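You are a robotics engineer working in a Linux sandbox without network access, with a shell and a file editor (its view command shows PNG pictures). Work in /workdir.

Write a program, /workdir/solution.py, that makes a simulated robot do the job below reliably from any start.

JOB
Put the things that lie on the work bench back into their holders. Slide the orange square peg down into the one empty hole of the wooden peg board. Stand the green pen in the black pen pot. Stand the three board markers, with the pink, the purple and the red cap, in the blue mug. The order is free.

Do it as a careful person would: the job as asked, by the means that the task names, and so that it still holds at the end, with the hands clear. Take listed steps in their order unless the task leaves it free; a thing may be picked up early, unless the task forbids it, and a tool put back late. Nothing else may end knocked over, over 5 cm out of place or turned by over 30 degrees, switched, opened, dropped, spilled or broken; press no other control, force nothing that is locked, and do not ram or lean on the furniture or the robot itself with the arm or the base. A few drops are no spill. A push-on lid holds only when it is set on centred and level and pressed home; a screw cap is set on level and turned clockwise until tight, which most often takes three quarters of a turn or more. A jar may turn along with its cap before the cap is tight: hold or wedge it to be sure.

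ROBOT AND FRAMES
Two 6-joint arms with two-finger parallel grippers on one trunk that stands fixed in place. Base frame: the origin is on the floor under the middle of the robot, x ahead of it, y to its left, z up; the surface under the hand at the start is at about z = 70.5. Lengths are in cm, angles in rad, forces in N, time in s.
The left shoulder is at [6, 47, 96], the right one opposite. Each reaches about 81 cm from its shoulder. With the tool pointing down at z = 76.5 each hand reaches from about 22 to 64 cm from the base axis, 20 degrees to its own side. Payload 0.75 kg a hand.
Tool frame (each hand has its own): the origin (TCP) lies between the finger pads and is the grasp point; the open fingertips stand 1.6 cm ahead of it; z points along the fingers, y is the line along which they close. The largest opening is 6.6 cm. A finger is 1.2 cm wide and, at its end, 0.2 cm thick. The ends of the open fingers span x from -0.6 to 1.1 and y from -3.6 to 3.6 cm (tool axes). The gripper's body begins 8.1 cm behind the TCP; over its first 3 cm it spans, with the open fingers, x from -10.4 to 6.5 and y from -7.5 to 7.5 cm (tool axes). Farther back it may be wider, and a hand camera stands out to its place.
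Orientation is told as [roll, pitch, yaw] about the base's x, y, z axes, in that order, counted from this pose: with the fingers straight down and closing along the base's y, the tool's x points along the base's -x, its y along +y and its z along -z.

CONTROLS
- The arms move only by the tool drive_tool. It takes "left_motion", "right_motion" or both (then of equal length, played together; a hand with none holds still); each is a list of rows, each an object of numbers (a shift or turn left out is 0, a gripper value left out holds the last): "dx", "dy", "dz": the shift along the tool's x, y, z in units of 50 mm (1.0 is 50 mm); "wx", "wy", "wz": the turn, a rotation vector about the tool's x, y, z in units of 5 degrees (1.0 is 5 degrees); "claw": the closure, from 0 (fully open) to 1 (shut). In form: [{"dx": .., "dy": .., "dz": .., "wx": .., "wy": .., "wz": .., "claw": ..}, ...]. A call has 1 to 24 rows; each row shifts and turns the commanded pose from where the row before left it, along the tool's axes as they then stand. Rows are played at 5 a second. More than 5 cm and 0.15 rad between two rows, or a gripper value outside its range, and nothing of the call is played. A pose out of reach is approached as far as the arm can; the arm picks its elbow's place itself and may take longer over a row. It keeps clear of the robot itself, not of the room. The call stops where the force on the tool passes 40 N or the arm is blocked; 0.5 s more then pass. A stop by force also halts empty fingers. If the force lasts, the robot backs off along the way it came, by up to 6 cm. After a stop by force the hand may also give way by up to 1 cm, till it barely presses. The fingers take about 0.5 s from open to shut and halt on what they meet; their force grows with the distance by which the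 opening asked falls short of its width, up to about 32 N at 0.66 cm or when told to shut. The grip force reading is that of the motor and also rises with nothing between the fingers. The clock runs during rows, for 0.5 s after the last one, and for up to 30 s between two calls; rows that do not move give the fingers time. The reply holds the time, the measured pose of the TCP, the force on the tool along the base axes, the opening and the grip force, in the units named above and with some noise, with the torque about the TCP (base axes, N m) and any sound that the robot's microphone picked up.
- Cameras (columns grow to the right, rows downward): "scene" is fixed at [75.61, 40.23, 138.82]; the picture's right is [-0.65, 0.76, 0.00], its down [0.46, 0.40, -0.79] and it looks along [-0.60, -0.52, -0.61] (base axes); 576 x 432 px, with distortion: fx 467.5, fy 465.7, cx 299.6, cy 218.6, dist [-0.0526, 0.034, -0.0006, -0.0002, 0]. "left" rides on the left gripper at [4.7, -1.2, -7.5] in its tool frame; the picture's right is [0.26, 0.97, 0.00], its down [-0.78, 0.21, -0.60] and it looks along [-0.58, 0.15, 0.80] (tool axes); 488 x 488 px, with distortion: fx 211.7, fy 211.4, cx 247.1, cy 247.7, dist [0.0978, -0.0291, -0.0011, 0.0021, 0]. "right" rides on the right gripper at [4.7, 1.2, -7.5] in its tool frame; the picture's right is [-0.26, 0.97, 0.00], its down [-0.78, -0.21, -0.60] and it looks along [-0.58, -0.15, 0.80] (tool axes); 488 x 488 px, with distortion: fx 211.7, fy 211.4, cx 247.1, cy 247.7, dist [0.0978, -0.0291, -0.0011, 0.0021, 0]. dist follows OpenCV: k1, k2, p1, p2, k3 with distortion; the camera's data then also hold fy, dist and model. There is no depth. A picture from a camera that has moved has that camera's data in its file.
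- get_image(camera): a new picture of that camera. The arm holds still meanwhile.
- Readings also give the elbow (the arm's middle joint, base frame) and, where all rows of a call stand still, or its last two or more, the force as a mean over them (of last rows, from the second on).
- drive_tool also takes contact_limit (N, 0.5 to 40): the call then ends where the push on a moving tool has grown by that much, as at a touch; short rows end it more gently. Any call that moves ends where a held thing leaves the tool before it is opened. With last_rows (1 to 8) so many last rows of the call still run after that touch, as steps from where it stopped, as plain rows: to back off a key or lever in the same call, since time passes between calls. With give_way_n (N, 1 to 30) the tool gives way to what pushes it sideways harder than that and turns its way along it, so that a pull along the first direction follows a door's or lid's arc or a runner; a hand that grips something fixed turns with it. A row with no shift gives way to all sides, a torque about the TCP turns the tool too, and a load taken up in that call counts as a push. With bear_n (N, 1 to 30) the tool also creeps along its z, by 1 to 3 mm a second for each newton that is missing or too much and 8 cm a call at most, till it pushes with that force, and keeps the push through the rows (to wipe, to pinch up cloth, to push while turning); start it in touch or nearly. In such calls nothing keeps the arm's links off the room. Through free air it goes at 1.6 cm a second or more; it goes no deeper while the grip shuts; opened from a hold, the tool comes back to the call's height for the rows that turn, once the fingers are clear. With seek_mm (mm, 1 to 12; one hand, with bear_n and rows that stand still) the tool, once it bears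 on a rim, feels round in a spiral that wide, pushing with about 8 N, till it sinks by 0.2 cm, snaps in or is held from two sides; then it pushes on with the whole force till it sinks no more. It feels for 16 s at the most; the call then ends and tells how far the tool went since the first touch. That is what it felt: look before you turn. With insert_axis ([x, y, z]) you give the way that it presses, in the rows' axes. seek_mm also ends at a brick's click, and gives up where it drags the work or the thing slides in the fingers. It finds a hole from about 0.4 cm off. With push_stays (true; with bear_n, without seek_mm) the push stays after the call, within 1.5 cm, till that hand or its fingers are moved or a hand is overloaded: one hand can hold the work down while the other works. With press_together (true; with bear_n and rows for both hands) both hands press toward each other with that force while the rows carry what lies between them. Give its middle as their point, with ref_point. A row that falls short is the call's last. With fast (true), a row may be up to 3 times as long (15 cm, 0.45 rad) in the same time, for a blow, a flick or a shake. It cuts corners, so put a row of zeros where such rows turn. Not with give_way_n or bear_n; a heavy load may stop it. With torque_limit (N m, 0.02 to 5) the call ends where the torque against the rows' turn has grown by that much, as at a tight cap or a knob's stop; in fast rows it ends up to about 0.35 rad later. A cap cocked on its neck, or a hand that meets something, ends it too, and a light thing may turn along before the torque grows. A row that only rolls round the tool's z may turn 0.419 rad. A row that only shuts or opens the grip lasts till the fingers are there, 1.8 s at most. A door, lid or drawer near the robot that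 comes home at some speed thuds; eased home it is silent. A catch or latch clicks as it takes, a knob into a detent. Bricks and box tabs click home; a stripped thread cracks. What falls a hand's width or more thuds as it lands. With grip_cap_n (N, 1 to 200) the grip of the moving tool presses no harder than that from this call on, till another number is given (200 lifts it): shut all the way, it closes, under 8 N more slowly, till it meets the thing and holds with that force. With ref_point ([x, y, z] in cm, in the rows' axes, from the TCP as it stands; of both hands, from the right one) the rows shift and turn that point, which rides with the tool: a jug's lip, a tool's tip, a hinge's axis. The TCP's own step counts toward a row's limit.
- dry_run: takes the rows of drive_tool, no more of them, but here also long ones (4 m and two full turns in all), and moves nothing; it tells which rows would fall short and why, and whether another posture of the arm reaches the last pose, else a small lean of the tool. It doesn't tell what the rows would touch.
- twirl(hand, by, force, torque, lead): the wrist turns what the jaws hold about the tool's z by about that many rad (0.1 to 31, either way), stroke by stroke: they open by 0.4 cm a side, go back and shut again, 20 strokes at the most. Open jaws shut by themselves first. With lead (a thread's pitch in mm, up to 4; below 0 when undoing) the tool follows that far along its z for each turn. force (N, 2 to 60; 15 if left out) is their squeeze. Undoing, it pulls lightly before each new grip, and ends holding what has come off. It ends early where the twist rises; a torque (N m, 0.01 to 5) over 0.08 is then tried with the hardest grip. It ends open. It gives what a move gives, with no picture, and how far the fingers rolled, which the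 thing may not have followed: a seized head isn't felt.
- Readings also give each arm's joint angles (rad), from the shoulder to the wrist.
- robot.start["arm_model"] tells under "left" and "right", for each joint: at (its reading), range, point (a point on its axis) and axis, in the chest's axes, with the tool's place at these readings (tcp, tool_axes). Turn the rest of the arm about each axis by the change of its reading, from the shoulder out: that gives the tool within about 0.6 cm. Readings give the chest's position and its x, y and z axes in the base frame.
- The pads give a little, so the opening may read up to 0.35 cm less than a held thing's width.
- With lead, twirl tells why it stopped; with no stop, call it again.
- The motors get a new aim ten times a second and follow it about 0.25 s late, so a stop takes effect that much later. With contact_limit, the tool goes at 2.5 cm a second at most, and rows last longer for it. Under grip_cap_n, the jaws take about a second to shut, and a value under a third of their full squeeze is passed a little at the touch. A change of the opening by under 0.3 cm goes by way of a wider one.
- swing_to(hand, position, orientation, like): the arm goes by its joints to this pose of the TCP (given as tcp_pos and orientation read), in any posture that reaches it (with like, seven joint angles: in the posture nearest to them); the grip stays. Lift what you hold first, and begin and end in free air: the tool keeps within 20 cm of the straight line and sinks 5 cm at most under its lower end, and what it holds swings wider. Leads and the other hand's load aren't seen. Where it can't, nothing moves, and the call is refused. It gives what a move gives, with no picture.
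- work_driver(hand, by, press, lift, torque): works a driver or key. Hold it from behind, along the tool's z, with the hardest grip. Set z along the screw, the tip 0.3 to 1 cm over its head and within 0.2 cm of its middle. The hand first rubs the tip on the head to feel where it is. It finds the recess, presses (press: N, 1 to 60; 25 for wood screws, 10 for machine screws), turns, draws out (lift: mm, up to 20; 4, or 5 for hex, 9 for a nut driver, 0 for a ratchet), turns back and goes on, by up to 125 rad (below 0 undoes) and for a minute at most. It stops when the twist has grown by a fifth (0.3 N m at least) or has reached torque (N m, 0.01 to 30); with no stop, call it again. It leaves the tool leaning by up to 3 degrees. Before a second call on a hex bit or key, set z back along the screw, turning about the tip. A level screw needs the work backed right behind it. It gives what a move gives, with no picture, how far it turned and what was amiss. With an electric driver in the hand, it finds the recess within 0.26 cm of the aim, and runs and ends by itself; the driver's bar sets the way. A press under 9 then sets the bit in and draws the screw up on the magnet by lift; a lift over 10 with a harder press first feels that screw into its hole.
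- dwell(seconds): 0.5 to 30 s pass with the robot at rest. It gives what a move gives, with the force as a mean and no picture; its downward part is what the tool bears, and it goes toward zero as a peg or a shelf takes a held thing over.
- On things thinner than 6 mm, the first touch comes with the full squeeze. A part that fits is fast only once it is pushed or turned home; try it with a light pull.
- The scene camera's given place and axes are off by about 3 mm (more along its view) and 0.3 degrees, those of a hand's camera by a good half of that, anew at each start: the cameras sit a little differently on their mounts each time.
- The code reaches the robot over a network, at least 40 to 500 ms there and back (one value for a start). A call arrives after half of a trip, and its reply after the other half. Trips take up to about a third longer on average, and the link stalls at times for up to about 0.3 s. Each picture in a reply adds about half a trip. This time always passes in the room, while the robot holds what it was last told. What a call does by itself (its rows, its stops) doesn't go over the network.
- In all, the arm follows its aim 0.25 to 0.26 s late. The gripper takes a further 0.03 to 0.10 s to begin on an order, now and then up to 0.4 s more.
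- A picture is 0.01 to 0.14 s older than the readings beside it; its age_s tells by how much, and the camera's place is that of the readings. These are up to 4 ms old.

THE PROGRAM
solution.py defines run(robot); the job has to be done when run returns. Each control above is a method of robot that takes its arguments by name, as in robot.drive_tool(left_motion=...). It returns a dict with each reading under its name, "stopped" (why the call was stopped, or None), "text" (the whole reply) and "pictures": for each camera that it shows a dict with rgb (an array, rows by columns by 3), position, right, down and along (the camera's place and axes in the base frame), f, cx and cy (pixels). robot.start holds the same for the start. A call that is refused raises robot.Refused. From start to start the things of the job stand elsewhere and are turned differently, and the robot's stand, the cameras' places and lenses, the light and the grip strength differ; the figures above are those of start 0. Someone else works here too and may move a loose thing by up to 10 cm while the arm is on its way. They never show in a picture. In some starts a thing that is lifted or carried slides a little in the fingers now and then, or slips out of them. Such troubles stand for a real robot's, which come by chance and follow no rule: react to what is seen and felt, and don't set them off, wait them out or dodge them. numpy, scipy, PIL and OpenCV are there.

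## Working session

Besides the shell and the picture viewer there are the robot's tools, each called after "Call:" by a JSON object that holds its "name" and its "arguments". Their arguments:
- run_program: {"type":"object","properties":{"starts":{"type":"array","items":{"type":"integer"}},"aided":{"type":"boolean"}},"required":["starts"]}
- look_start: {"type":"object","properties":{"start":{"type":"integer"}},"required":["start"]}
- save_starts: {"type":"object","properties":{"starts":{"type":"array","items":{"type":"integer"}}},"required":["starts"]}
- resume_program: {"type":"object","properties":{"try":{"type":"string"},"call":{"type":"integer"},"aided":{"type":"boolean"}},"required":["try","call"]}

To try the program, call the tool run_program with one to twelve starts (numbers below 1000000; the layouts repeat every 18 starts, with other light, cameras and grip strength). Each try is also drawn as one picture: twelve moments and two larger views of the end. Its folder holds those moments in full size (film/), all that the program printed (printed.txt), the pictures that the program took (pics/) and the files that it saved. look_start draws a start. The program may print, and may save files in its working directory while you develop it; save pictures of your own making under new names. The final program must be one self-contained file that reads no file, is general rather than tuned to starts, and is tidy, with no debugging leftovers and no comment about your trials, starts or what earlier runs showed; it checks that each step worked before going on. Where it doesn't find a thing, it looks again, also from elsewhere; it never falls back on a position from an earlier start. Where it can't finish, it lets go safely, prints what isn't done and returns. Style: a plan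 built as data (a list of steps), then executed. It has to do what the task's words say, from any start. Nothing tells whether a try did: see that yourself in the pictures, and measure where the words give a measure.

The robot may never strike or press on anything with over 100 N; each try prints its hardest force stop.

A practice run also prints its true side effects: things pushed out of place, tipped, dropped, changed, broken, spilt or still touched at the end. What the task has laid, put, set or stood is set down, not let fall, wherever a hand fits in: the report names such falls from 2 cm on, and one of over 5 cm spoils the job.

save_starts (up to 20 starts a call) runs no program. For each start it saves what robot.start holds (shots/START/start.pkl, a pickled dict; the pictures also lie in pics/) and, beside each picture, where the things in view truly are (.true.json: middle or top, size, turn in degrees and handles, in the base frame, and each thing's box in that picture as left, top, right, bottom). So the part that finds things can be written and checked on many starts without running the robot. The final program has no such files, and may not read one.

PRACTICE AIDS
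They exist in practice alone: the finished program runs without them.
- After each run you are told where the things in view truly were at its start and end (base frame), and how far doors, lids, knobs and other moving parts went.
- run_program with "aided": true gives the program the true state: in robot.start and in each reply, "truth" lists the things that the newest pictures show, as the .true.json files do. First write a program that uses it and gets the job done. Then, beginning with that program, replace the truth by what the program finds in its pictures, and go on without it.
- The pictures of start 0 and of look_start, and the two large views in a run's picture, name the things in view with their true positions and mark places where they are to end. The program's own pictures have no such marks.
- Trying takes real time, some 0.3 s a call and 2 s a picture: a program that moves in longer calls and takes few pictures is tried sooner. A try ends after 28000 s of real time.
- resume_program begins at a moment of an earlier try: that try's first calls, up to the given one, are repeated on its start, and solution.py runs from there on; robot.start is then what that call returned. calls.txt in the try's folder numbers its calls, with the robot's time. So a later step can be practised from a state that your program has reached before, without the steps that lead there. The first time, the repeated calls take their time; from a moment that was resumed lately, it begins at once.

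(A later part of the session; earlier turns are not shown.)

```bash
cd /workdir && cat src/c_models.py
```

```text
# ---------------------------------------------------------------- models of the things

OUTLINE, MARK, WIRE = range(3)
LYING = about(EY, np.pi / 2)


class Model:
    """Edges and coloured spots by which a thing is known, and the room it takes."""

    glossy = 0.0    # an end face that is seen more flatly than this does not show its colour

    def __init__(self, anchor, stances, symmetry=1):
        self.anchor = anchor        # a colour and the place on the thing where it shows
        self.stances = stances      # the ways it can rest on the bench
        self.symmetry = symmetry    # how often it repeats in a full turn; 0 if round
        self.edges = np.zeros((0, 15))
        self.spots = np.zeros((0, 5))
        self.solids = []            # what it hides from sight
        self.inserts = []           # those of the solids that also hide its own edges
        self.spheres = None         # what the hands must keep clear of

    def edge(self, kind, colour, points, tangent, normal=EZ, other=EZ, radius=0.0):
        columns = [np.broadcast_to(v, points.shape) for v in (points, tangent, normal, other)]
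        tail = np.tile([radius, kind, LAYERS.index(colour)], (len(points), 1))
        self.edges = np.vstack([self.edges, np.hstack(columns + [tail])])

    def wire(self, colour, points, tangent, radius):
        for sign in (1, -1):
            self.edge(WIRE, colour, points, sign * tangent, radius=radius)

    def tube(self, colour, radius, low, high, step=0.4):
        self.wire(colour, np.arange(low + step / 2, high, step)[:, None] * EZ, EZ, radius)

    def end(self, colour, radius, height, facing, kind=OUTLINE, count=20):
        ring = circle(count)
        self.edge(kind, colour, ring * radius + height * EZ, np.cross(EZ, ring), ring, facing * EZ)

    def box(self, colour, half, rounding, step):
        for axis, a, b in product(range(3), (1, -1), (1, -1)):
            along, first, second = np.roll(np.eye(3), -axis, 0)
            length = half[axis] - 0.15
            places = np.linspace(-length, length, int(2 * length / step) + 2)[:, None] * along
            self.edge(OUTLINE, colour, places + (a * first + b * second) * (half - rounding), along,
                      a * first, b * second, rounding)

    def panel(self, colour, centre, half, step):
        for out in circle(4):
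            along = np.cross(EZ, out)
            length = np.abs(along) @ half - 0.2
            places = np.linspace(-length, length, int(2 * length / step) + 2)[:, None] * along
            self.edge(MARK, colour, places + out * half + centre, along, EZ, out)

    def spot(self, colour, weight, points):
        points = np.atleast_2d(points)
        tail = np.tile([LAYERS.index(colour), weight / len(points)], (len(points), 1))
        self.spots = np.vstack([self.spots, np.hstack([points, tail])])

    def is_on_bench(self, pose):
        return any(np.allclose(pose[2], stance[2], atol=0.02) for stance in self.stances)

    def is_toppled(self, pose):
        return abs(pose[2, 2] - self.stances[0][2, 2]) > 0.5

    def spots_for(self, poses, view):
        return carry(poses, self.spots[:, :3])

    def seen_edges(self, pose, view, others):
        """Points on the edges in sight, their outward directions and their colours."""
        points, tangent, normal, other = np.split(self.edges[:, :12], 4, 1)
        radius, kind, layer = self.edges[:, 12:].T
        offset = points - carry(inverse(pose), view.eye)
        sight = unit(offset)
        side = np.cross(tangent, sight)
        nearness = np.minimum(radius / (norm(np.cross(tangent, offset)) + 1e-6), 1)[:, None]
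        first, second = ((face * sight).sum(1) < -0.02 - self.glossy * np.abs(face[:, 2])
                         for face in (normal, other))
        shown = np.select([kind == OUTLINE, kind == MARK],
                          [first != second, (normal * sight).sum(1) < -0.25], True)
        shown &= (norm(side) > 0.12) & (nearness[:, 0] < 0.8)
        hint = np.where((kind == MARK)[:, None], other, normal + other)
        side = unit(side) * np.where(kind == WIRE, 1, np.sign((side * hint).sum(1)))[:, None]
        side = side * np.sqrt(1 - nearness ** 2) + nearness * np.cross(tangent, side)
        points = carry(pose, points + side * radius[:, None])[shown]
        seen = view.sees(points, [*others, *(solid.at(pose) for solid in self.inserts)])
        return (points[seen], (side[shown] @ pose[:3, :3].T)[seen], layer[shown][seen].astype(int),
                seen.mean() if len(seen) else 0.0)


class Rod(Model):
    """A long thing along its z. grips: (end that goes down, distance from the other end, cost)."""

    square = False

    def __init__(self, anchor, length, radius, grips):
        super().__init__(anchor, [frame(LYING, (0, 0, BENCH + radius))])
        self.length, self.radius, self.grips = length, radius, grips
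        self.solids = [Solid.around(drum(radius * 1.05, [-length / 2, length / 2], 8))]
        self.spheres = balls(np.linspace(-EZ, EZ, 18) * (length - radius) / 2, radius)

    def spots_for(self, poses, view):
        """On a round rod the spots beside the axis are laid across the line of sight."""
        if self.square:
            return super().spots_for(poses, view)
        across = unit(np.cross(poses[..., :3, 2], poses[..., :3, 3] - view.eye))
        return carry(poses, self.spots[:, :3] * EZ) + self.spots[:, 1:2] * across[..., None, :]

    def ends(self, pose):
        return carry(pose, [-self.length / 2 * EZ, self.length / 2 * EZ])


class Marker(Rod):
    """Its cap lies toward its z. Light can make pink look red, so the tint counts for little."""

    def __init__(self, colour, tint):
        super().__init__((colour, 5 * EZ), 14.25, 0.87,
                         [(1, 2.0, 0.0), (1, 2.8, 0.3), (-1, 2.2, 1.2)])
        self.tube("white", 0.85, -6.5, 2.8)
        self.tube(colour, 0.9, 3.0, 7.0, 0.3)
        self.end(colour, 0.85, 7.1, 1)
        self.end(colour, 0.88, 2.9, -1, MARK)
        self.end(colour, 0.8, -6.65, 1, MARK)
        self.end(colour, 0.75, -7.1, -1)
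        self.spot("white", 0.4, corners([0], [-0.4, 0.4], np.linspace(-5, 2, 6)))
        self.spot(colour, 0.32, corners([0], [0], [3.8, 5, 6.4]))
        self.spot(tint, 0.08, corners([0], [0], [4.4, 5.7]))
        self.spot(colour, 0.25, corners([0], [-0.4, 0, 0.4], [-7.05]))
        self.spot(colour, -0.15, corners([0], [-1.4, 1.4], [-7.05]))
        self.spot(colour, -0.3, corners([0], [0], [0.5, 1.8, 8.2]))
        self.spot(colour, -0.3, corners([0], [-1.7, 1.7], [4, 6]))


class Pen(Rod):
    def __init__(self):
        super().__init__(("green", 2 * EZ), 14.2, 0.5, [(-1, 2.2, 0.0), (-1, 2.9, 0.3), (1, 3.0, 1.5)])
        self.tube("green", 0.5, -1.9, 5.9, 0.3)
        self.tube("dark", 0.45, -5.0, -2.1)
        self.end("green", 0.48, -2.0, -1, MARK)
        self.end("green", 0.45, 6.0, 1, MARK)
        self.spot("green", 0.75, corners([0], [0], np.linspace(-1.5, 5.5, 8)))
        self.spot("dark", 0.25, corners([0], [0], [-4.6, -3.7, -2.8]))
        self.spot("green", -0.3, corners([0], [0], [-4, -3, 7]))
        self.spot("green", -0.7, corners([0], [-1.4, 1.4], [-1, 2, 5]))


def post(centre, heights):
    return balls(corners([-0.8, 0.8], [-0.8, 0.8], heights) + centre, 0.45)


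class Peg(Rod):
    square, glossy = True, 0.55

    def __init__(self):
        super().__init__(("orange", 0 * EZ), 7.5, 1.1, [(1, 2.0, 0.0), (-1, 2.0, 0.0)])
        self.stances.insert(0, frame(None, (0, 0, BENCH + 3.75)))
        self.symmetry = 2
        self.box("orange", np.array([1.1, 1.1, 3.75]), 0.15, 0.3)
        self.spot("orange", 1.0, corners([-0.6, 0.6], [-0.6, 0.6], [-3.2, -1, 1, 2.6]))
        self.spot("orange", -0.6, corners([0], [0], [-6, 6]))
        self.solids = [Solid.around(corners([-1.1, 1.1], [-1.1, 1.1], [-3.75, 3.75]))]
        self.spheres = post(0, np.linspace(-3.4, 3.4, 7))


class Cup(Model):
    def __init__(self, anchor, radius, height, floor, inner):
        super().__init__(anchor, [frame(None, (0, 0, BENCH))], 0)
        self.height, self.floor, self.inner = height, floor, inner
        self.solids = [Beaker.around(drum(radius, [0, height], 16))]
        self.spheres = balls(drum(radius - 0.2, np.arange(height - 0.2, 0, -1.5), 22), 0.3)


class Mug(Cup):
    """Its handle points along its x."""

    HANDLE = circle(14)[np.r_[-4:5]][:, [0, 2, 1]] * 2.5 + (4.6, 0, 5.4)

    def __init__(self):
        super().__init__(("grey", 9.5 * EZ), 3.9, 9.5, 1.0, 3.45)
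        ring = circle(48)
        self.tube("blue", 3.88, 0.8, 8.5)
        self.end("blue", 3.8, 0.2, -1, count=40)
        self.edge(MARK, "grey", ring * 3.8 + 9.5 * EZ, np.cross(EZ, ring), EZ, ring)
        self.spot("grey", 0.7, circle(12) * 3.3 + 9.5 * EZ)
        self.spot("grey", -0.5, circle(12) * 4.5 + 9.5 * EZ)
        self.spot("blue", 0.7, circle(8) * 2.6 + 1.0 * EZ)
        self.spheres = np.vstack([self.spheres, balls(self.HANDLE, 1.0)])

    def oriented(self, pose, views, others):
        """The pose turned so that the handle lies where the pictures show blue."""
        turned = pose @ frame(about(EZ, np.arange(36) * np.pi / 18))
        points = carry(turned, self.HANDLE[2:-2]).reshape(-1, 3)
        votes = np.zeros(len(points))
        for view in views:
            behind = view.eye + 2 * (points - view.eye)
            clear = view.sees(points, others) & ~self.solids[0].at(pose).hides(view.eye, behind, 0.2)
            votes += clear * (view.read(view.project(points)[None], LAYERS.index("blue"))[0] - 0.4)
        votes = votes.reshape(36, -1).sum(1)
        return turned[np.argmax(votes + 0.3 * (np.arange(36) == 0))]


class Pot(Cup):
    def __init__(self):
        super().__init__(("grey", 0.7 * EZ), 4.0, 9.8, 0.7, 3.6)
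        ring = circle(48)
        self.wire("dark", ring * 3.82 + 9.6 * EZ, np.cross(EZ, ring), 0.2)
        self.end("grey", 3.95, 0.1, -1, count=48)
        self.end("grey", 3.95, 0.7, 1, count=48)
        self.spot("grey", 0.8, circle(12) * 3.2 + 0.6 * EZ)
        self.spot("dark", 0.4, circle(24) * 3.82 + 9.6 * EZ)
        self.spot("grey", -0.8, circle(12) * 4.9 + 0.4 * EZ)


class Board(Model):
    """The peg board; empty is the place of the empty hole along its y, once that is known."""

    height, floor, HOLES = 3.4, 0.8, (-5.5, 0.0, 5.5)

    def __init__(self, empty=None):
        top = self.height
        super().__init__(("beige", top * EZ + 2.5 * EX), [frame(None, (0, 0, BENCH))], 2)
        self.empty = empty
        self.panel("beige", top * EZ, np.array([3.45, 8.95, 0]), 0.6)
        self.spot("beige", 1.0, corners([-2.6, 2.6], np.linspace(-8, 8, 7), [top]))
        self.spot("beige", -0.6, corners([-4.5, 4.5], [-7, 0, 7], [top]))
        self.spot("beige", -0.4, corners([-2, 2], [-10, 10], [top]))
        self.solids = [Solid.around(corners([-3.5, 3.5], [-9, 9], [0, top]))]
        self.spheres = balls(corners(np.linspace(-3, 3, 5), np.linspace(-8.5, 8.5, 13), [top - 0.6]), 0.7)
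        for place in self.HOLES:
            if place == empty:
                self.panel("shade", (0, place, top), 1.25 * (EX + EY), 0.15)
                continue
            self.spheres = np.vstack([self.spheres, post(place * EY, np.linspace(top, 8, 5))])
            if empty is not None:
                self.inserts.append(Solid.around(
                    corners([-1.1, 1.1], [place - 1.1, place + 1.1], [top, 8.3])))
        self.solids += self.inserts

    def spots_for(self, poses, view):
        """The spots beside the board lie down on the bench on those sides that face the camera."""
        spots = self.spots[:, :3]
        outward = np.sign(spots) * (np.abs(spots) > (3.5, 9, np.inf))
        eyes = carry(inverse(poses), view.eye)[..., None, :]
        facing = (outward * (eyes - spots)).sum(-1, keepdims=True) > 0
        return carry(poses, spots) - facing * self.height * EZ

    def emptiness(self, pose, views, others):
        """For each hole: a dark opening speaks for it, the colour of a peg above it against."""
        votes = np.zeros(len(self.HOLES))
        for view, (index, place) in product(views, enumerate(self.HOLES)):
            points = carry(pose, corners([-0.6, 0.6], [place - 0.6, place + 0.6], [self.height, 5.5, 7.5]))
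            pixels = view.project(points)[None]
            blue, white, shade = (view.read(pixels, LAYERS.index(name))[0]
                                  for name in ("blue", "white", "shade"))
            opening = shade * (1 - blue) * (points[:, 2] < BENCH + 4)
            votes[index] += (view.sees(points, others) * (opening - blue - white)).mean()
        return votes


# ---------------------------------------------------------------- fitting models to pictures

SURE, LIKELY = 0.82, 0.66     # scores of a fit


@dataclass
class Fit:
    pose: np.ndarray
    support: float      # how well the edges in sight agree with the pictures, 0 to 1
    fill: float         # how well the colours in sight agree
    seen: float         # the largest share of the edges that one picture has in sight
    shifts: list = ()   # for each picture, by how many pixels it shows the thing out of place

    @property
    def score(self):
        return (2 * self.support + min(self.fill + 0.2, 1.1)) / 3 * (self.seen > 0.25)


def freedom(shifts, turns):
    """Rows of (shift, turn) in which a pose may change; their lengths are the expected sizes."""
    return np.array([np.r_[s, 0, 0, 0] for s in shifts] + [np.r_[0, 0, 0, t] for t in turns])


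def on_bench(model, size):
    return freedom([size * EX, size * EY], [size * 0.3 * EZ] if model.symmetry else [])


def edge_profiles(view, pixels, normals, layer, window):
    """Places along each edge point's normal; how sharply the picture changes there, and how
    well the change fits the edge's colour."""
    step = max(0.5, window / 12)
    half, wide = int(np.ceil(window / step)), 5
    places = np.arange(-half - wide, half + wide + 1) * step
    line = pixels[:, None] + places[:, None] * normals[:, None]
    colours, values = view.read(line), view.read(line, layer[:, None])
    inner, outer = colours[:, wide - 2:-wide - 2], colours[:, wide + 2:2 - wide]
    change = norm(inner - outer) / ((inner + outer).mean(-1) / 2 + 60)
    inside = maximum_filter1d(values, wide, 1)[:, 2:2 * half + 3]
    outside = minimum_filter1d(values, wide, 1)[:, -2 * half - 3:-2]
    return places[wide:-wide], change, ramp(inside - outside, 0.05, 0.5)


def edge_offsets(view, pixels, normals, layer, window):
    """For each edge point: how far along its normal the picture's edge lies, and how sure."""
    places, change, fitting = edge_profiles(view, pixels, normals, layer, window)
    response = change * (0.08 + fitting)
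    peak = np.argmax(response * np.exp(-(places / window) ** 2), 1)
    rows = np.arange(len(peak))
    near = np.abs(np.arange(len(places)) - peak[:, None]) <= 3
    near = near * np.maximum(response - 0.6 * response[rows, peak][:, None], 0)
    trust = ramp(change[rows, peak], 0.04, 0.2) * (0.2 + 0.8 * fitting[rows, peak])
    return near @ places / (near.sum(1) + 1e-9), trust


def edge_pixels(view, points, outward):
    pixels = view.project(points)
    across = (view.project(points + 0.01 * outward) - pixels) / 0.01
    return pixels, unit(across), norm(across)


def judge(model, pose, views, others):
    support, fill, seen = np.array([0.0, 1.0]), np.array([0.0, 0.05]), 0.0
    colours, weights = model.spots[:, 3:].T
    for view in views:
        points, outward, layer, share = model.seen_edges(pose, view, others)
        if len(points) < 6:
            continue
        pixels, normals, scale = edge_pixels(view, points, outward)
        _, change, fitting = edge_profiles(view, pixels, normals, layer,
                                           np.clip(0.08 * np.median(scale), 0.5, 2))
        agreement = (ramp(change, 0.04, 0.16) * (0.25 + 0.75 * fitting)).max(1)
        # White before white, or dark before dark, tells nothing either way.
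        sides = view.read(pixels[:, None] + normals[:, None] * [[-2.5], [2.5]], layer[:, None])
        telling = 1 - 0.85 * np.isin(layer, COLOURLESS) * ramp(sides.min(1), 0.1, 0.5)
        support += agreement @ telling, telling.sum()
        spots = model.spots_for(pose, view)
        counted = weights * view.sees(spots, others)
        fill += view.read(view.project(spots)[None], colours)[0] @ counted, counted[counted > 0].sum()
        seen = max(seen, share)
    return Fit(pose, support[0] / support[1], fill[0] / fill[1], seen)


def refine(model, guess, views, moves, reach, others=(), pivot=None):
    """Fits the model's edges to the views, changing the guess only by the given moves."""
    free = len(moves)
    pivot = guess[:3, 3] if pivot is None else pivot
    state, pose = np.zeros(free + 3 * len(views)), guess
    for span in np.r_[np.geomspace(reach, 0.15, 7), 0.15, 0.15]:
        weight, pull = np.eye(len(state)), -state
        for index, view in enumerate(views):
            points, outward, layer, _ = model.seen_edges(pose, view, others)
            if len(points) < 6:
                continue
            pixels, normals, scale = edge_pixels(view, points, outward)
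            own = slice(free + 3 * index, free + 3 * index + 3)
            jacobian = np.zeros((len(points), len(state)))
            lever = points - pivot - state[:free] @ moves[:, :3]
            jacobian[:, :free] = scale[:, None] * np.c_[outward, np.cross(lever, outward)] @ moves.T
            # Each picture may show the thing a little too fat and a little shifted.
            jacobian[:, own] = np.c_[np.full(len(points), 0.4),
                                     view.slack_at(pivot) * scale[:, None] * normals]
            pixels = pixels + normals * (jacobian[:, own] @ state[own])[:, None]
            window = np.clip(span * np.median(scale), 2.5, 40)
            offset, trust = edge_offsets(view, pixels, normals, layer, window)
            trust = trust / (1 + (offset / (0.4 * window)) ** 2)
            weighted = jacobian.T * trust * 60 / max(len(points), 40)
            weight += weighted @ jacobian
            pull = pull + weighted @ offset
        state = state + np.linalg.solve(weight, pull)
        change = state[:free] @ moves
        pose = frame(None, pivot) @ twist(change) @ frame(None, -pivot) @ guess
    fit = judge(model, pose, views, others)
    fit.shifts = [own[1:] * view.slack_at(pivot) * view.focal / norm(pivot - view.eye)
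                  for view, own in zip(views, state[free:].reshape(-1, 3))]
    return fit


def best_guesses(model, poses, view, count):
    """The poses, well apart from each other, at which the model's spots match the view best."""
    pixels = view.project(model.spots_for(poses, view))
    scores = (view.read(pixels, model.spots[:, 3]) * view.within(pixels)) @ model.spots[:, 4]
    for _ in range(count):
        best = np.argmax(scores)
        if scores[best] < 0.3:
            return
        yield poses[best]
        scores[norm(poses[:, :3, 3] - poses[best, :3, 3]) < 1.5] = 0


def in_work_area(points):
    return (points[..., 0] > 16) & (points[..., 0] < 70) & (np.abs(points[..., 1]) < 70)


def wood_around(model, pose, view, others):
    """The share of wood in what the view shows of the bench's level close around a thing."""
    outline = carry(pose, model.spheres[:, :3]) * (1, 1, 0) + BENCH * EZ
    points = (outline[::3, None] + 2.2 * circle(8)).reshape(-1, 3)
    points = points[view.sees(points, [*others, *(solid.at(pose) for solid in model.solids)], 0.4)]
    columns, rows = view.project(points).astype(int).T
    return (view.wood[rows, columns].sum() + 1) / (len(points) + 2)


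def search(model, view, views, others):
    """Fits to all views of the model resting on the bench where one view shows its colour."""
    colour, spot = model.anchor
    pixels = np.argwhere(view.layers[LAYERS.index(colour)] * view.open_area > 0.35)[:, ::-1]
    yaws = np.arange(0, 2 * np.pi / model.symmetry, np.pi / 24) if model.symmetry else [0.0]
    for stance in model.stances if len(pixels) else ():
        height = carry(stance, spot)[2]
        anchors = view.on_level(pixels, height)
        anchors = np.unique(np.round(2 * anchors[in_work_area(anchors), :2]), axis=0) / 2
        anchors = np.random.default_rng(0).permutation(anchors)[:30000 // len(yaws)]
        if not len(anchors):
            continue
        rotations = (about(EZ, yaws) @ stance[:3, :3])[:, None]
        poses = frame(rotations, np.c_[anchors, np.full(len(anchors), height)] - rotations @ spot)
        standing = len(model.stances) > 1 and stance[2, 2] > 0.5
        for guess in best_guesses(model, poses.reshape(-1, 4, 4), view, 5):
            for turn in (0, 0.5, -0.5) if standing else (0,):
                turned = frame(about(EZ, turn) @ guess[:3, :3], guess[:3, 3])
                fit = refine(model, turned, [view], on_bench(model, 2.0), 1.0, others)
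                if fit.score > 0.5 and len(views) > 1:
                    fit = refine(model, fit.pose, views, on_bench(model, 1.0), 0.7, others)
                if fit.score > 0.5 and wood_around(model, fit.pose, view, others) > 0.25:
                    yield fit


def candidates(model, poses, views, others, count):
    """Those of a rod's poses, well apart from each other, that suit the colours in all views."""
    colours, weights = model.spots[:, 3:].T
    weights = weights * np.where(np.isin(colours, COLOURLESS), 0.35, 1)
    scores, ends = np.zeros(len(poses)), model.ends(poses)
    for view in views:
        spots = model.spots_for(poses, view)
        seen = view.sees(spots.reshape(-1, 3), others).reshape(len(poses), -1)
        scores += (seen * (view.read(view.project(spots), colours) - 0.3 * (weights > 0))) @ weights
    for _ in range(count):
        best = np.argmax(scores)
        yield poses[best]
        scores[norm(ends - ends[best]).max(-1) < 1.3] = -np.inf


def pointing(axes, middles):
    """Poses whose z lies along these axes and whose x points as far down as it can."""
    across = unit(np.cross(axes, 1e-3 * EX - EZ))
    return frame(np.stack([np.cross(across, axes), across, axes], -1), middles)


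def refine_standing(model, guess, views, others):
    ends = model.ends(guess)
    moves = freedom([0.5 * EX, 0.5 * EY, 0.15 * EZ], [0.06 * EX, 0.06 * EY])
    return refine(model, guess, views, moves, 0.6, others, ends[np.argmin(ends[:, 2])])


def search_cup(model, upward, cup, place, views, others):
    """Fits of a rod that stands anyhow in the cup at this place; upward is 1 or -1 for its z."""
    disc = np.vstack([0 * EZ, circle(7) / 3, circle(14) / 1.5, circle(28)])
    disc = disc * (cup.inner - model.radius)
    feet = np.repeat(disc, len(disc), 0) + cup.floor * EZ
    axes = unit(np.tile(disc, (len(disc), 1)) + cup.height * EZ - feet)
    feet = feet + place + model.radius * norm(axes[:, :2])[:, None] * EZ
    poses = pointing(upward * axes, feet + axes * model.length / 2)
    return [refine_standing(model, guess, views, others)
            for guess in candidates(model, poses, views, others, 6)]


def search_aslant(model, views, others):
    """Fits of a rod that lies on or leans against something, from where two views show its colour."""
    colour, spot = model.anchor
    layer, (first, second) = LAYERS.index(colour), views
    pixels = np.argwhere(first.layers[layer] * first.open_area > 0.5)[:, ::-1]
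    pixels = np.random.default_rng(0).permutation(pixels)[:400]
    if not len(pixels):
        return []
    anchors = np.vstack([first.on_level(pixels, BENCH + up) for up in np.arange(0.5, 12, 0.5)])
    shown = (second.read(second.project(anchors)[None], layer)[0] > 0.4) & in_work_area(anchors)
    anchors = np.random.default_rng(0).permutation(np.unique(anchors[shown].round(), axis=0))[:40]
    axes = np.vstack([np.cos(slope) * circle(48) + np.sin(slope) * EZ
                      for slope in np.arange(-7, 8) * 0.14])
    poses = pointing(axes, anchors[:, None] - spot[2] * axes).reshape(-1, 4, 4)
    poses = poses[model.ends(poses)[..., 2].min(-1) > BENCH - 0.3]
    if not len(poses):
        return []
    fits = [refine_aslant(model, guess, views, others, 1.2)
            for guess in candidates(model, poses, views, others, 4)]
    return [fit for fit in fits if model.ends(fit.pose)[:, 2].max() > BENCH + model.radius + 1.2]


def refine_aslant(model, guess, views, others, size):
    turns = guess[:3, :2 + model.square].T
    return refine(model, guess, views, freedom(size * np.eye(3), 0.2 * size * turns), size, others)


def fit_held(model, pose, tool, views, others):
    """The fit of a rod between the tool's fingers, where it may have slid and turned."""
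    x, y, z = tool[:3, :3].T
    moves = freedom([0.4 * x, 0.1 * y, 0.25 * z], [0.02 * x, 0.12 * y, 0.02 * z])
    pivot = carry(tool, 0.8 * EZ)
    best = refine(model, pose, views, moves, 0.7, others, pivot)
    if best.score < SURE:
        slip, turn, depth = corners(np.arange(-3, 3.1, 0.5), np.arange(-22, 23) * 0.07, [-0.6, 0, 0.6]).T
        poses = (frame(about(y, turn), pivot + depth[:, None] * z)
                 @ shifted(pose, slip[:, None] * pose[:3, 2] - pivot))
        fit = max((refine(model, guess, views, moves, 0.7, others, pivot)
                   for guess in candidates(model, poses, views, others, 5)), key=lambda f: f.score)
        if fit.score > best.score + 0.1:
            return fit
    return best
```

```bash
cd /workdir && cat src/d_arms.py src/e_sight.py
```

```text
# ---------------------------------------------------------------- the arms

UPPER_ARM, ELBOW_SET, FOREARM, TOOL = np.hypot(30, 6), np.arctan2(6, 30), 30.0, 20.0
FINGERS_DOWN = np.diag([-1.0, 1.0, -1.0])
TCP, FULL_OPENING, FINGERTIP = np.zeros(3), 6.6, 1.6
PLATFORM_EDGE, PLATFORM_TOP = 17.5, 85.2
PLATFORM = balls(corners([16.7], np.arange(-60, 61, 2), [79.3, 81.8, 84.4]), 1.0)
PLATFORM_BODY = Solid.around(corners([-30, PLATFORM_EDGE], [-60, 60], [78.5, PLATFORM_TOP]))

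# The joint angles that are used: elbow up, wrist bent one way, away from the joints' ends.
# The elbow stays well bent, as in a stretched arm the joints' friction reads as a large force.
JOINT_LOW = np.array([-2.9, -1.7, 0.78, -2.95, 0.25, -2.98])
JOINT_HIGH = np.array([2.9, 1.2, 2.95, 2.95, 2.15, 2.98])
JOINT_EASE = np.array([0.3, 0.2, 0.45, 0.45, 0.4, 0.4])

# How far friction leaves each joint from its aim after it has risen, and after it has sunk.
JOINT_LAG = np.array([[-3, -6, -9, -5, -5, -4], [4, 34, 9, 4, 8, 5]]) / 1000


def shoulder(side):
    return np.array([6.0, 47.0 * side, 96.0])


def forward(side, joints):
    """The elbow's place and the tool's pose of the left (1) or right (-1) arm."""
    q = np.moveaxis(joints, -1, 0)
    swing = about(EZ, -side * q[0])
    elbow = shoulder(side) + UPPER_ARM * (swing @ about(EY, q[1] + ELBOW_SET))[..., 2]
    forearm = swing @ about(EY, q[1] + q[2])
    tool = forearm @ about(EZ, -side * q[3]) @ about(EY, q[4]) @ about(EZ, -side * q[5])
    return elbow, frame(tool, elbow + FOREARM * forearm[..., 2] + TOOL * tool[..., 2])


def backward(side, pose):
    """The joint angles for a tool's pose; the elbow comes out straight where it is too far."""
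    wrist = pose[..., :3, 3] - TOOL * pose[..., :3, 2] - shoulder(side)
    x, y, z = np.moveaxis(wrist, -1, 0)
    cosine = (norm(wrist) ** 2 - UPPER_ARM ** 2 - FOREARM ** 2) / (2 * UPPER_ARM * FOREARM)
    swing, bend = np.arctan2(y, x), np.arccos(np.clip(cosine, -1, 1))
    lean = (np.arctan2(np.hypot(x, y), z)
            - np.arctan2(FOREARM * np.sin(bend), UPPER_ARM + FOREARM * np.cos(bend)))
    rest = about(EY, -lean - bend) @ about(EZ, -swing) @ pose[..., :3, :3]
    return np.stack([-side * swing, lean - ELBOW_SET, bend + ELBOW_SET,
                     -side * np.arctan2(rest[..., 1, 2], rest[..., 0, 2]),
                     np.arccos(np.clip(rest[..., 2, 2], -1, 1)),
                     -side * np.arctan2(rest[..., 2, 1], -rest[..., 2, 0])], -1)


def strain(joints):
    """A cost that grows toward the ends of the joints' ranges and is endless beyond them."""
    room = np.minimum(joints - JOINT_LOW, JOINT_HIGH - joints) / JOINT_EASE
    costs = ramp(room, 1, 0) ** 2 + 3 * ramp(room, 0.4, 0) ** 2
    return np.where(room.min(-1) < 0, np.inf, costs.sum(-1))


def eased(count):
    return np.sin(np.linspace(0, np.pi / 2, count + 1)[1:]) ** 2


FINGER = Solid.around(np.vstack([corners([-half, half], across, [along]) for along, half, across in (
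    (FINGERTIP, 0.6, (0.0, 0.22)), (-5.2, 2.7, (0.85, 3.0)), (-7.3, 2.7, (1.1, 3.0)))]))
LINK = Solid.around(drum(4.2, [-3, 33], 8))


def fingers(opening):
    return [FINGER.at(frame(about(EZ, turn)) @ frame(None, opening / 2 * EY)) for turn in (0, np.pi)]


def hand_body(side):
    """Rail, camera, bracket and wrist in the tool's axes."""
    return [Solid.around(points) for points in (
        corners([-3.6, 2.6], [-7.5, 7.5], [-10.5, -7.3]),
        corners([2, 6.5], [-2.3 * side, -0.1 * side], [-9.6, -7.0]),
        corners([-11.4, -3], [-2.6, 2.6], [-16, -10.8]),
        drum(3.9, [-23.5, -10.5], 8))]


class Arm:
    """One arm: where it truly is, and how to bring it somewhere in spite of its friction."""

    def __init__(self, robot, hand):
        self.robot, self.hand, self.side = robot, hand, 1 if hand == "left" else -1
        self.body = hand_body(self.side)
        self.offsets, self.base, self.mount_error = np.zeros(6), np.eye(4), np.eye(4)
        self.lag = JOINT_LAG.copy()
        self.load, self.grip = None, None   # the held thing, and the tool's pose in its axes
        self.take_readings(robot.start)
        self.aim, self.aim_known = self.joints, False
        camera = View(robot.start["pictures"][hand]).pose
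        self.mount = inverse(forward(self.side, self.joints)[1]) @ camera

    def take_readings(self, reply):
        turn = Rotation.from_euler("xyz", reply[self.hand + "_orientation"]).as_matrix()
        self.joints = backward(self.side, frame(turn @ FINGERS_DOWN, reply[self.hand + "_tcp_pos"]))
        self.opening = reply[self.hand + "_grip_width"]

    def links(self, joints):
        elbow, tool = forward(self.side, joints + self.offsets)
        return carry(self.base, elbow), self.base @ tool

    @property
    def pose(self):
        return self.links(self.joints)[1]

    def camera(self, joints):
        return self.links(joints)[1] @ self.mount @ self.mount_error

    def solve(self, poses):
        return backward(self.side, inverse(self.base) @ poses) - self.offsets

    def solids(self, joints):
        elbow, tool = self.links(joints)
        parts = [part.at(tool) for part in fingers(self.opening) + self.body]
        for end in (shoulder(self.side), carry(tool, -TOOL * EZ)):
            axis = unit(end - elbow)
            parts.append(LINK.at(frame(about(unit(np.cross(EZ, axis)), np.arccos(axis[2])), elbow)))
        return parts

    def rows(self, aims):
        """Rows for drive_tool that lead from the present aim through these."""
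        poses = [forward(self.side, self.aim)[1]]
        for last, aim in zip([self.aim, *aims], aims):
            change = difference(forward(self.side, aim)[1], poses[-1])
            count = int(max(norm(change[:3]) / 4.4, norm(change[3:]) / 0.135)) + 1
            poses.extend(forward(self.side, np.linspace(last, aim, count + 1)[1:])[1])
        steps = inverse(poses[:-1]) @ np.array(poses[1:])
        values = np.c_[steps[:, :3, 3] / 5, np.degrees(spin_of(steps[:, :3, :3])) / 5]
        return [dict(zip(("dx", "dy", "dz", "wx", "wy", "wz"), row)) for row in values.tolist()]

    def drive(self, rows, **options):
        for first in range(0, len(rows), 24):
            reply = self.robot.drive_tool(**{self.hand + "_motion": rows[first:first + 24]}, **options)
            self.take_readings(reply)
            if reply["stopped"]:
                self.aim, self.aim_known = self.joints - self.lag.mean(0), False
                raise Trouble(f"the {self.hand} arm stopped: {reply['stopped']}")

    def follow(self, path, free=True):
        """Moves through these joint angles, each joint led by as much as it lags."""
        start = goal = self.joints
        lead, sinking, aims = self.aim - start, np.zeros(6, int), []
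        moved = np.zeros(6, bool)
        for joints in path:
            moves = np.abs(joints - goal) > 6e-4
            sinking = np.where(moves, joints < goal, sinking)
            lead = np.where(moves, -self.lag[sinking, range(6)], lead)
            if not aims:
                aims.append(start + lead)
            goal, moved = np.where(moves, joints, goal), moved | moves
            aims.append(goal + lead)
        rows, self.aim = self.rows(aims + 2 * aims[-1:]), aims[-1]
        self.drive(rows)
        if free and self.aim_known:
            miss = moved * np.clip(self.joints - goal, -0.015, 0.015)
            self.lag += 0.2 * miss
            self.lag[sinking, range(6)] += 0.45 * miss
            self.lag = np.sort(np.clip(self.lag, JOINT_LAG - 0.035, JOINT_LAG + 0.035), 0)

    def slide(self, pose, step=1.0, free=True):
        """Moves the tool along a straight line."""
        start = self.pose
        change = difference(pose, start)
        shares = eased(int(apart(pose, start) / step) + 2)[:, None]
        path = self.solve(frame(spin(shares * change[3:]) @ start[:3, :3],
                                start[:3, 3] + shares * change[:3]))
        if np.abs(np.diff(np.vstack([self.joints, path]), axis=0)).max() > 0.4:
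            raise Trouble(f"the {self.hand} arm cannot move straight there")
        self.follow(path, free)

    def nudge(self, point, goal, free=True):
        """Brings a point of the tool a short way to the goal, leaving the wrist as it is."""
        now = carry(self.pose, point)
        slopes = (carry(self.links(self.joints + 1e-4 * np.eye(6)[:3])[1], point) - now) / 1e-4
        change = np.r_[np.linalg.solve(slopes.T, goal - now), 0, 0, 0]
        count = int(norm(goal - now) / 0.4) + 1
        self.follow(self.joints + eased(count)[:, None] * change, free)

    def settle(self, point, goal, sideways, upward, tries=4):
        """Nudges till the point is within these distances of the goal; tells whether it is."""
        for left in range(tries, -1, -1):
            miss = goal - carry(self.pose, point)
            if norm(miss[:2]) < sideways and abs(miss[2]) < upward:
                return True
            if left:
                self.nudge(point, goal)
        return False

    def touch_down(self, goal):
        """Sinks the last bit to the goal; where the fingers meet something, stops pressing on it."""
        for _ in range(3):
            self.nudge(TCP, goal, free=False)
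            if self.pose[2, 3] < goal[2] + 0.1:
                break
        aim = self.joints - np.clip(self.joints - self.aim, *self.lag)
        rows, self.aim = self.rows([aim]), aim
        self.drive(rows)

    def swing(self, joints):
        """Moves by the joints in free air, after which the aim is known exactly."""
        pose = forward(self.side, joints)[1]
        angles = Rotation.from_matrix(pose[:3, :3] @ FINGERS_DOWN).as_euler("xyz")
        reply = self.robot.swing_to(hand=self.hand, position=pose[:3, 3].tolist(),
                                    orientation=angles.tolist(), like=np.insert(joints, 2, 0).tolist())
        self.take_readings(reply)
        self.aim, self.aim_known = joints, not reply["stopped"]
        if reply["stopped"]:
            self.aim = self.joints - self.lag.mean(0)
            raise Trouble(f"the {self.hand} arm stopped: {reply['stopped']}")

    def open_to(self, opening, rows=3):
        widths = np.linspace(self.opening, opening, rows + 1)[1:]
        self.drive([{"claw": float(np.clip(1 - width / FULL_OPENING, 0, 1))}
                    for width in (*widths, opening)])


class Calibration:
    """Fits joint offsets, camera mounts, the robot's place and the grain map's scale to the
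    camera poses that were measured on that map."""

    SPREAD = np.array(2 * ([0.05] * 6 + [0.15] * 3 + [0.003] * 3) + [0.6] * 3 + [0.005] * 3 + [0.012])
    NOISE = np.diag([0.05] * 3 + [0.002] * 3) ** 2
    MIDDLE = np.array([40, 0, BENCH])

    def __init__(self, arms):
        self.arms, self.scale = arms, 1.0
        self.values = np.zeros(len(self.SPREAD))
        self.samples = {arm: [] for arm in arms}

    def apply(self, values):
        *own, shared, (excess,) = np.split(values * self.SPREAD, [12, 24, 30])
        self.scale = 1 + excess
        for arm, part in zip(self.arms, own):
            arm.offsets, arm.mount_error = part[:6], twist(part[6:])
            arm.base = frame(None, self.MIDDLE) @ twist(shared) @ frame(None, -self.MIDDLE)

    def onto_map(self, pose):
        return shifted(pose, (pose[..., :3, 3] - self.MIDDLE) * (self.scale - 1))

    def off_map(self, pose):
        return shifted(pose, (pose[..., :3, 3] - self.MIDDLE) * (1 / self.scale - 1))

    def misses(self, values):
        self.apply(values)
        misses = [values]
        for arm, samples in self.samples.items():
            if samples:
                joints, poses, scales = map(np.array, zip(*samples))
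                miss = difference(self.onto_map(arm.camera(joints)), poses)
                miss = np.einsum("nij,nj->ni", scales, miss)
                misses.append((miss / (1 + (miss ** 2).sum(1, keepdims=True) / 25) ** 0.25).ravel())
        return np.concatenate(misses)

    def add(self, arm, joints, pose, weight):
        spread = 50 * np.linalg.inv(weight) + self.NOISE
        self.samples[arm].append((joints, pose, np.linalg.inv(np.linalg.cholesky(spread))))
        self.values = least_squares(self.misses, self.values, max_nfev=25, ftol=1e-4).x
        self.apply(self.values)


# ---------------------------------------------------------------- keeping track of the things

@dataclass(eq=False)
class Thing:
    name: str
    model: Model
    pose: np.ndarray = None     # None while it is lost
    holder: "Thing" = None      # the holder in which it stands
    fresh: bool = False         # whether the last look for it showed it
    not_at: tuple = ()          # poses at which a hand came for it in vain

    @property
    def is_known(self):
        return self.fresh and not (isinstance(self.model, Board) and self.model.empty is None)

    def solids(self):
        return [solid.at(self.pose) for solid in self.model.solids]

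    def spheres(self, pose=None):
        pose = self.pose if pose is None else pose
        return np.c_[carry(pose, self.model.spheres[:, :3]), self.model.spheres[:, 3]]

    def may_be_at(self, pose, views):
        """Where a hand came for it in vain, only a hand's camera is believed."""
        return (all(apart(pose, other) > 3 for other in self.not_at)
                or any(view.sees(self.spheres(pose)[:, :3]).mean() > 0.6 for view in views[:-1]))

    def stands_in(self, holder, pose):
        """Whether a rod in this pose reaches from the holder's floor up through its mouth."""
        foot, head = sorted(self.model.ends(inverse(holder.pose) @ pose), key=lambda end: end[2])
        model = holder.model
        at_mouth = foot + (head - foot) * (model.height - foot[2]) / max(head[2] - foot[2], 1)
        if isinstance(model, Board):
            return (model.empty is not None and foot[2] < model.floor + 0.6
                    and norm(at_mouth[:2] - (0, model.empty)) < 0.8)
        return (foot[2] < model.floor + 2 and head[2] > model.height
                and max(norm(foot[:2]), norm(at_mouth[:2])) < model.inner - self.model.radius + 0.7)


def overlap(spheres, others):
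    gaps = norm(spheres[:, None, :3] - others[:, :3]) - spheres[:, None, 3] - others[:, 3]
    return (gaps.min(1) < -0.6).mean()


class Sight:
    """Takes pictures; learns from them where the hands and the things are."""

    def __init__(self, robot, arms, things):
        self.robot, self.arms, self.things = robot, arms, things
        self.calibration = Calibration(arms)
        self.hues = {name: [] for name in ("scene", "left", "right")}
        self.grain = None

    def picture(self, camera):
        return self.robot.get_image(camera=camera)["pictures"][camera]

    def with_known_hue(self, camera, view):
        if view.wood.mean() > 0.12 or not self.hues[camera]:
            self.hues[camera].append(view.hue_of_wood())
        view.wood_hue = np.nanmedian(self.hues[camera], 0)
        return view

    def scene_view(self):
        screens = [solid for arm in self.arms for solid in arm.solids(arm.joints)]
        view = View(self.picture("scene"), screens + [PLATFORM_BODY], slack=0.2)
        view.pose = self.calibration.off_map(view.pose)
        return self.with_known_hue("scene", view)

    def hand_view(self, arm, picture=None):
        view = View(picture or self.picture(arm.hand), slack=0.03, good_up_to=15)
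        joints = backward(arm.side, view.pose @ inverse(arm.mount))

        def place_view(pose):
            tool = pose @ inverse(arm.mount @ arm.mount_error)
            view.pose, view.screens = pose, [finger.at(tool) for finger in fingers(arm.opening)]

        place_view(self.calibration.onto_map(arm.camera(joints)))
        found = self.grain.locate(view, 8 if len(self.calibration.samples[arm]) < 2 else 2)
        if found:
            self.calibration.add(arm, joints, *found)
        place_view(arm.camera(joints))
        return self.with_known_hue(arm.hand, view)

    def is_calibrated(self, arm):
        return len(self.calibration.samples[arm]) >= 4

    def solids(self, *without):
        return [solid for thing in self.things if thing.pose is not None and thing not in without
                for solid in thing.solids()]

    def look(self, arm=None):
        views = ([self.hand_view(arm)] if arm else []) + [self.scene_view()]
        self.update(views)
        return views

    def update(self, views):
        held = [arm.load for arm in self.arms]
        for arm in self.arms:
            if arm.load:
                self.follow_held(arm, views)
        resting = [thing for thing in self.things if thing not in held and not thing.holder]
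        fits = {thing: self.follow_resting(thing, views) for thing in resting}
        self.find_again({thing: fits[thing] for thing in resting if not thing.fresh}, views)
        for holder in self.holders():
            self.follow_contents(holder, views)
            if holder.fresh:
                self.find_details(holder, views)
        self.find_again({thing: Fit(thing.pose, 0, 0, 0) for thing in self.things
                         if thing.holder and not thing.fresh}, views)

    def holders(self):
        return [thing for thing in self.things
                if not isinstance(thing.model, Rod) and thing.pose is not None]

    def contents(self, holder):
        return [thing for thing in self.things if thing.holder is holder]

    def move(self, thing, pose):
        for content in self.contents(thing):
            content.pose = pose @ inverse(thing.pose) @ content.pose
            content.fresh &= bool(apart(pose, thing.pose) < 2)
        thing.pose, thing.fresh, thing.holder = pose, True, None
        if isinstance(thing.model, Rod):
            thing.holder = next((h for h in self.holders() if thing.stands_in(h, pose)), None)

    def follow_resting(self, thing, views):
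        """Updates a thing that is about where it was; gives its fit there."""
        thing.fresh = False
        if thing.pose is None:
            return None
        model, others = thing.model, self.solids(thing)
        if len(views) > 1 and not model.is_on_bench(thing.pose):
            fit = refine_aslant(model, thing.pose, views, others, 0.6)
        else:
            fit = refine(model, thing.pose, views, on_bench(model, 0.7), 0.7, others)
        if fit.score > SURE and thing.may_be_at(fit.pose, views):
            self.move(thing, fit.pose)
        return fit

    def offers(self, thing, at_old_place, views, others):
        """Places where the thing may be now, each with the margin by which it convinces."""
        model = thing.model
        gone = at_old_place is None or at_old_place.seen > 0.45
        fits = [fit for view in views for fit in search(model, view, views, others)
                if fit.seen > (0.45 if gone else 0.7)]
        # In one picture a standing peg can look like a lying one; it is safer to take it for standing.
        offers = [(fit.score - (LIKELY if gone else SURE) - 0.1 * model.is_toppled(fit.pose), fit.pose)
                  for fit in fits]
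        if gone and at_old_place:
            offers.append((at_old_place.score - LIKELY + 0.05 * (at_old_place.score > LIKELY),
                           at_old_place.pose))
        best = max([margin for margin, _ in offers], default=0)
        if gone and isinstance(model, Rod) and best < SURE - LIKELY - 0.04:
            fits = search_aslant(model, views, others) if len(views) > 1 else []
            for cup, upward in product(self.holders(), (1, -1) if best <= 0 else ()):
                if isinstance(cup.model, Cup):
                    fits += search_cup(model, upward, cup.model, cup.pose[:3, 3], views, others)
            offers += [(fit.score - LIKELY - 0.08, fit.pose) for fit in fits if fit.seen > 0.4]
        return offers

    def find_again(self, lost, views):
        """Searches all views for the lost things and gives each the best place that is free."""
        others = self.solids(*lost)
        offers = [(margin, thing, pose) for thing in lost
                  for margin, pose in self.offers(thing, lost[thing], views, others)
                  if margin > 0 and thing.may_be_at(pose, views)]
        for _, thing, pose in sorted(offers, key=lambda offer: -offer[0]):
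            taken = [other.spheres() for other in self.things if other.pose is not None
                     and other.holder is not thing and (other.fresh or other not in lost)]
            if not thing.fresh and all(overlap(thing.spheres(pose), other) < 0.2 for other in taken):
                self.move(thing, pose)

    def find_details(self, holder, views):
        model, others = holder.model, self.solids(holder)
        if isinstance(model, Mug):
            holder.pose = model.oriented(holder.pose, views, others)
        if isinstance(model, Board) and not self.contents(holder):
            votes = model.emptiness(holder.pose, views, others)
            if np.diff(np.sort(votes))[-1] > 0.25 and model.HOLES[np.argmax(votes)] != model.empty:
                holder.model = Board(model.HOLES[np.argmax(votes)])

    def follow_contents(self, holder, views):
        """Updates what stands in a holder; a rod in a cup may have leaned over to anywhere."""
        contents = self.contents(holder)
        if (all(thing.fresh for thing in contents)
                and all(norm((arm.pose - holder.pose)[:2, 3]) > 12 for arm in self.arms)):
            return
        fits = {thing: refine_standing(thing.model, thing.pose, views, self.solids(thing))
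                for thing in contents}
        doubtful = [thing for thing in contents
                    if fits[thing].score < SURE or not thing.stands_in(holder, fits[thing].pose)]
        for thing in contents:
            thing.fresh = thing not in doubtful
            if thing.fresh:
                thing.pose = fits[thing].pose
        found = [(thing, fits[thing], 0.04) for thing in doubtful]
        if holder.fresh and isinstance(holder.model, Cup):
            others = self.solids(*doubtful)
            found += [(thing, fit, 0) for thing in doubtful for fit in search_cup(
                thing.model, np.sign(thing.pose[2, 2]), holder.model, holder.pose[:3, 3], views, others)]
        found.sort(key=lambda offer: offer[1].score + 0.3 * offer[1].seen + offer[2], reverse=True)
        for thing, fit, _ in found:
            taken = [other.spheres() for other in contents if other.fresh]
            if (not thing.fresh and fit.score > LIKELY and thing.stands_in(holder, fit.pose)
                    and all(overlap(thing.spheres(fit.pose), other) < 0.4 for other in taken)):
                thing.pose, thing.fresh = fit.pose, True

    def follow_held(self, arm, views):
        """Measures how the held thing sits between the fingers."""
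        thing, tool = arm.load, arm.pose
        thing.pose = tool @ inverse(arm.grip)
        fit = fit_held(thing.model, thing.pose, tool, views, self.solids(thing))
        thing.fresh = fit.score > LIKELY
        if thing.fresh:
            thing.pose, arm.grip = fit.pose, inverse(fit.pose) @ tool

    def look_closely(self, arm, holder):
        """Measures the held thing against the holder right beside it, on which the views are pinned."""
        views = self.look(arm)
        fit = refine(holder.model, holder.pose, views, on_bench(holder.model, 0.3), 0.3, self.solids(holder))
        if fit.score > LIKELY:
            holder.pose = fit.pose
            for view, shift in zip(views, fit.shifts):
                view.centre, view.slack = view.centre + shift, 0.04
            self.follow_held(arm, views)
```

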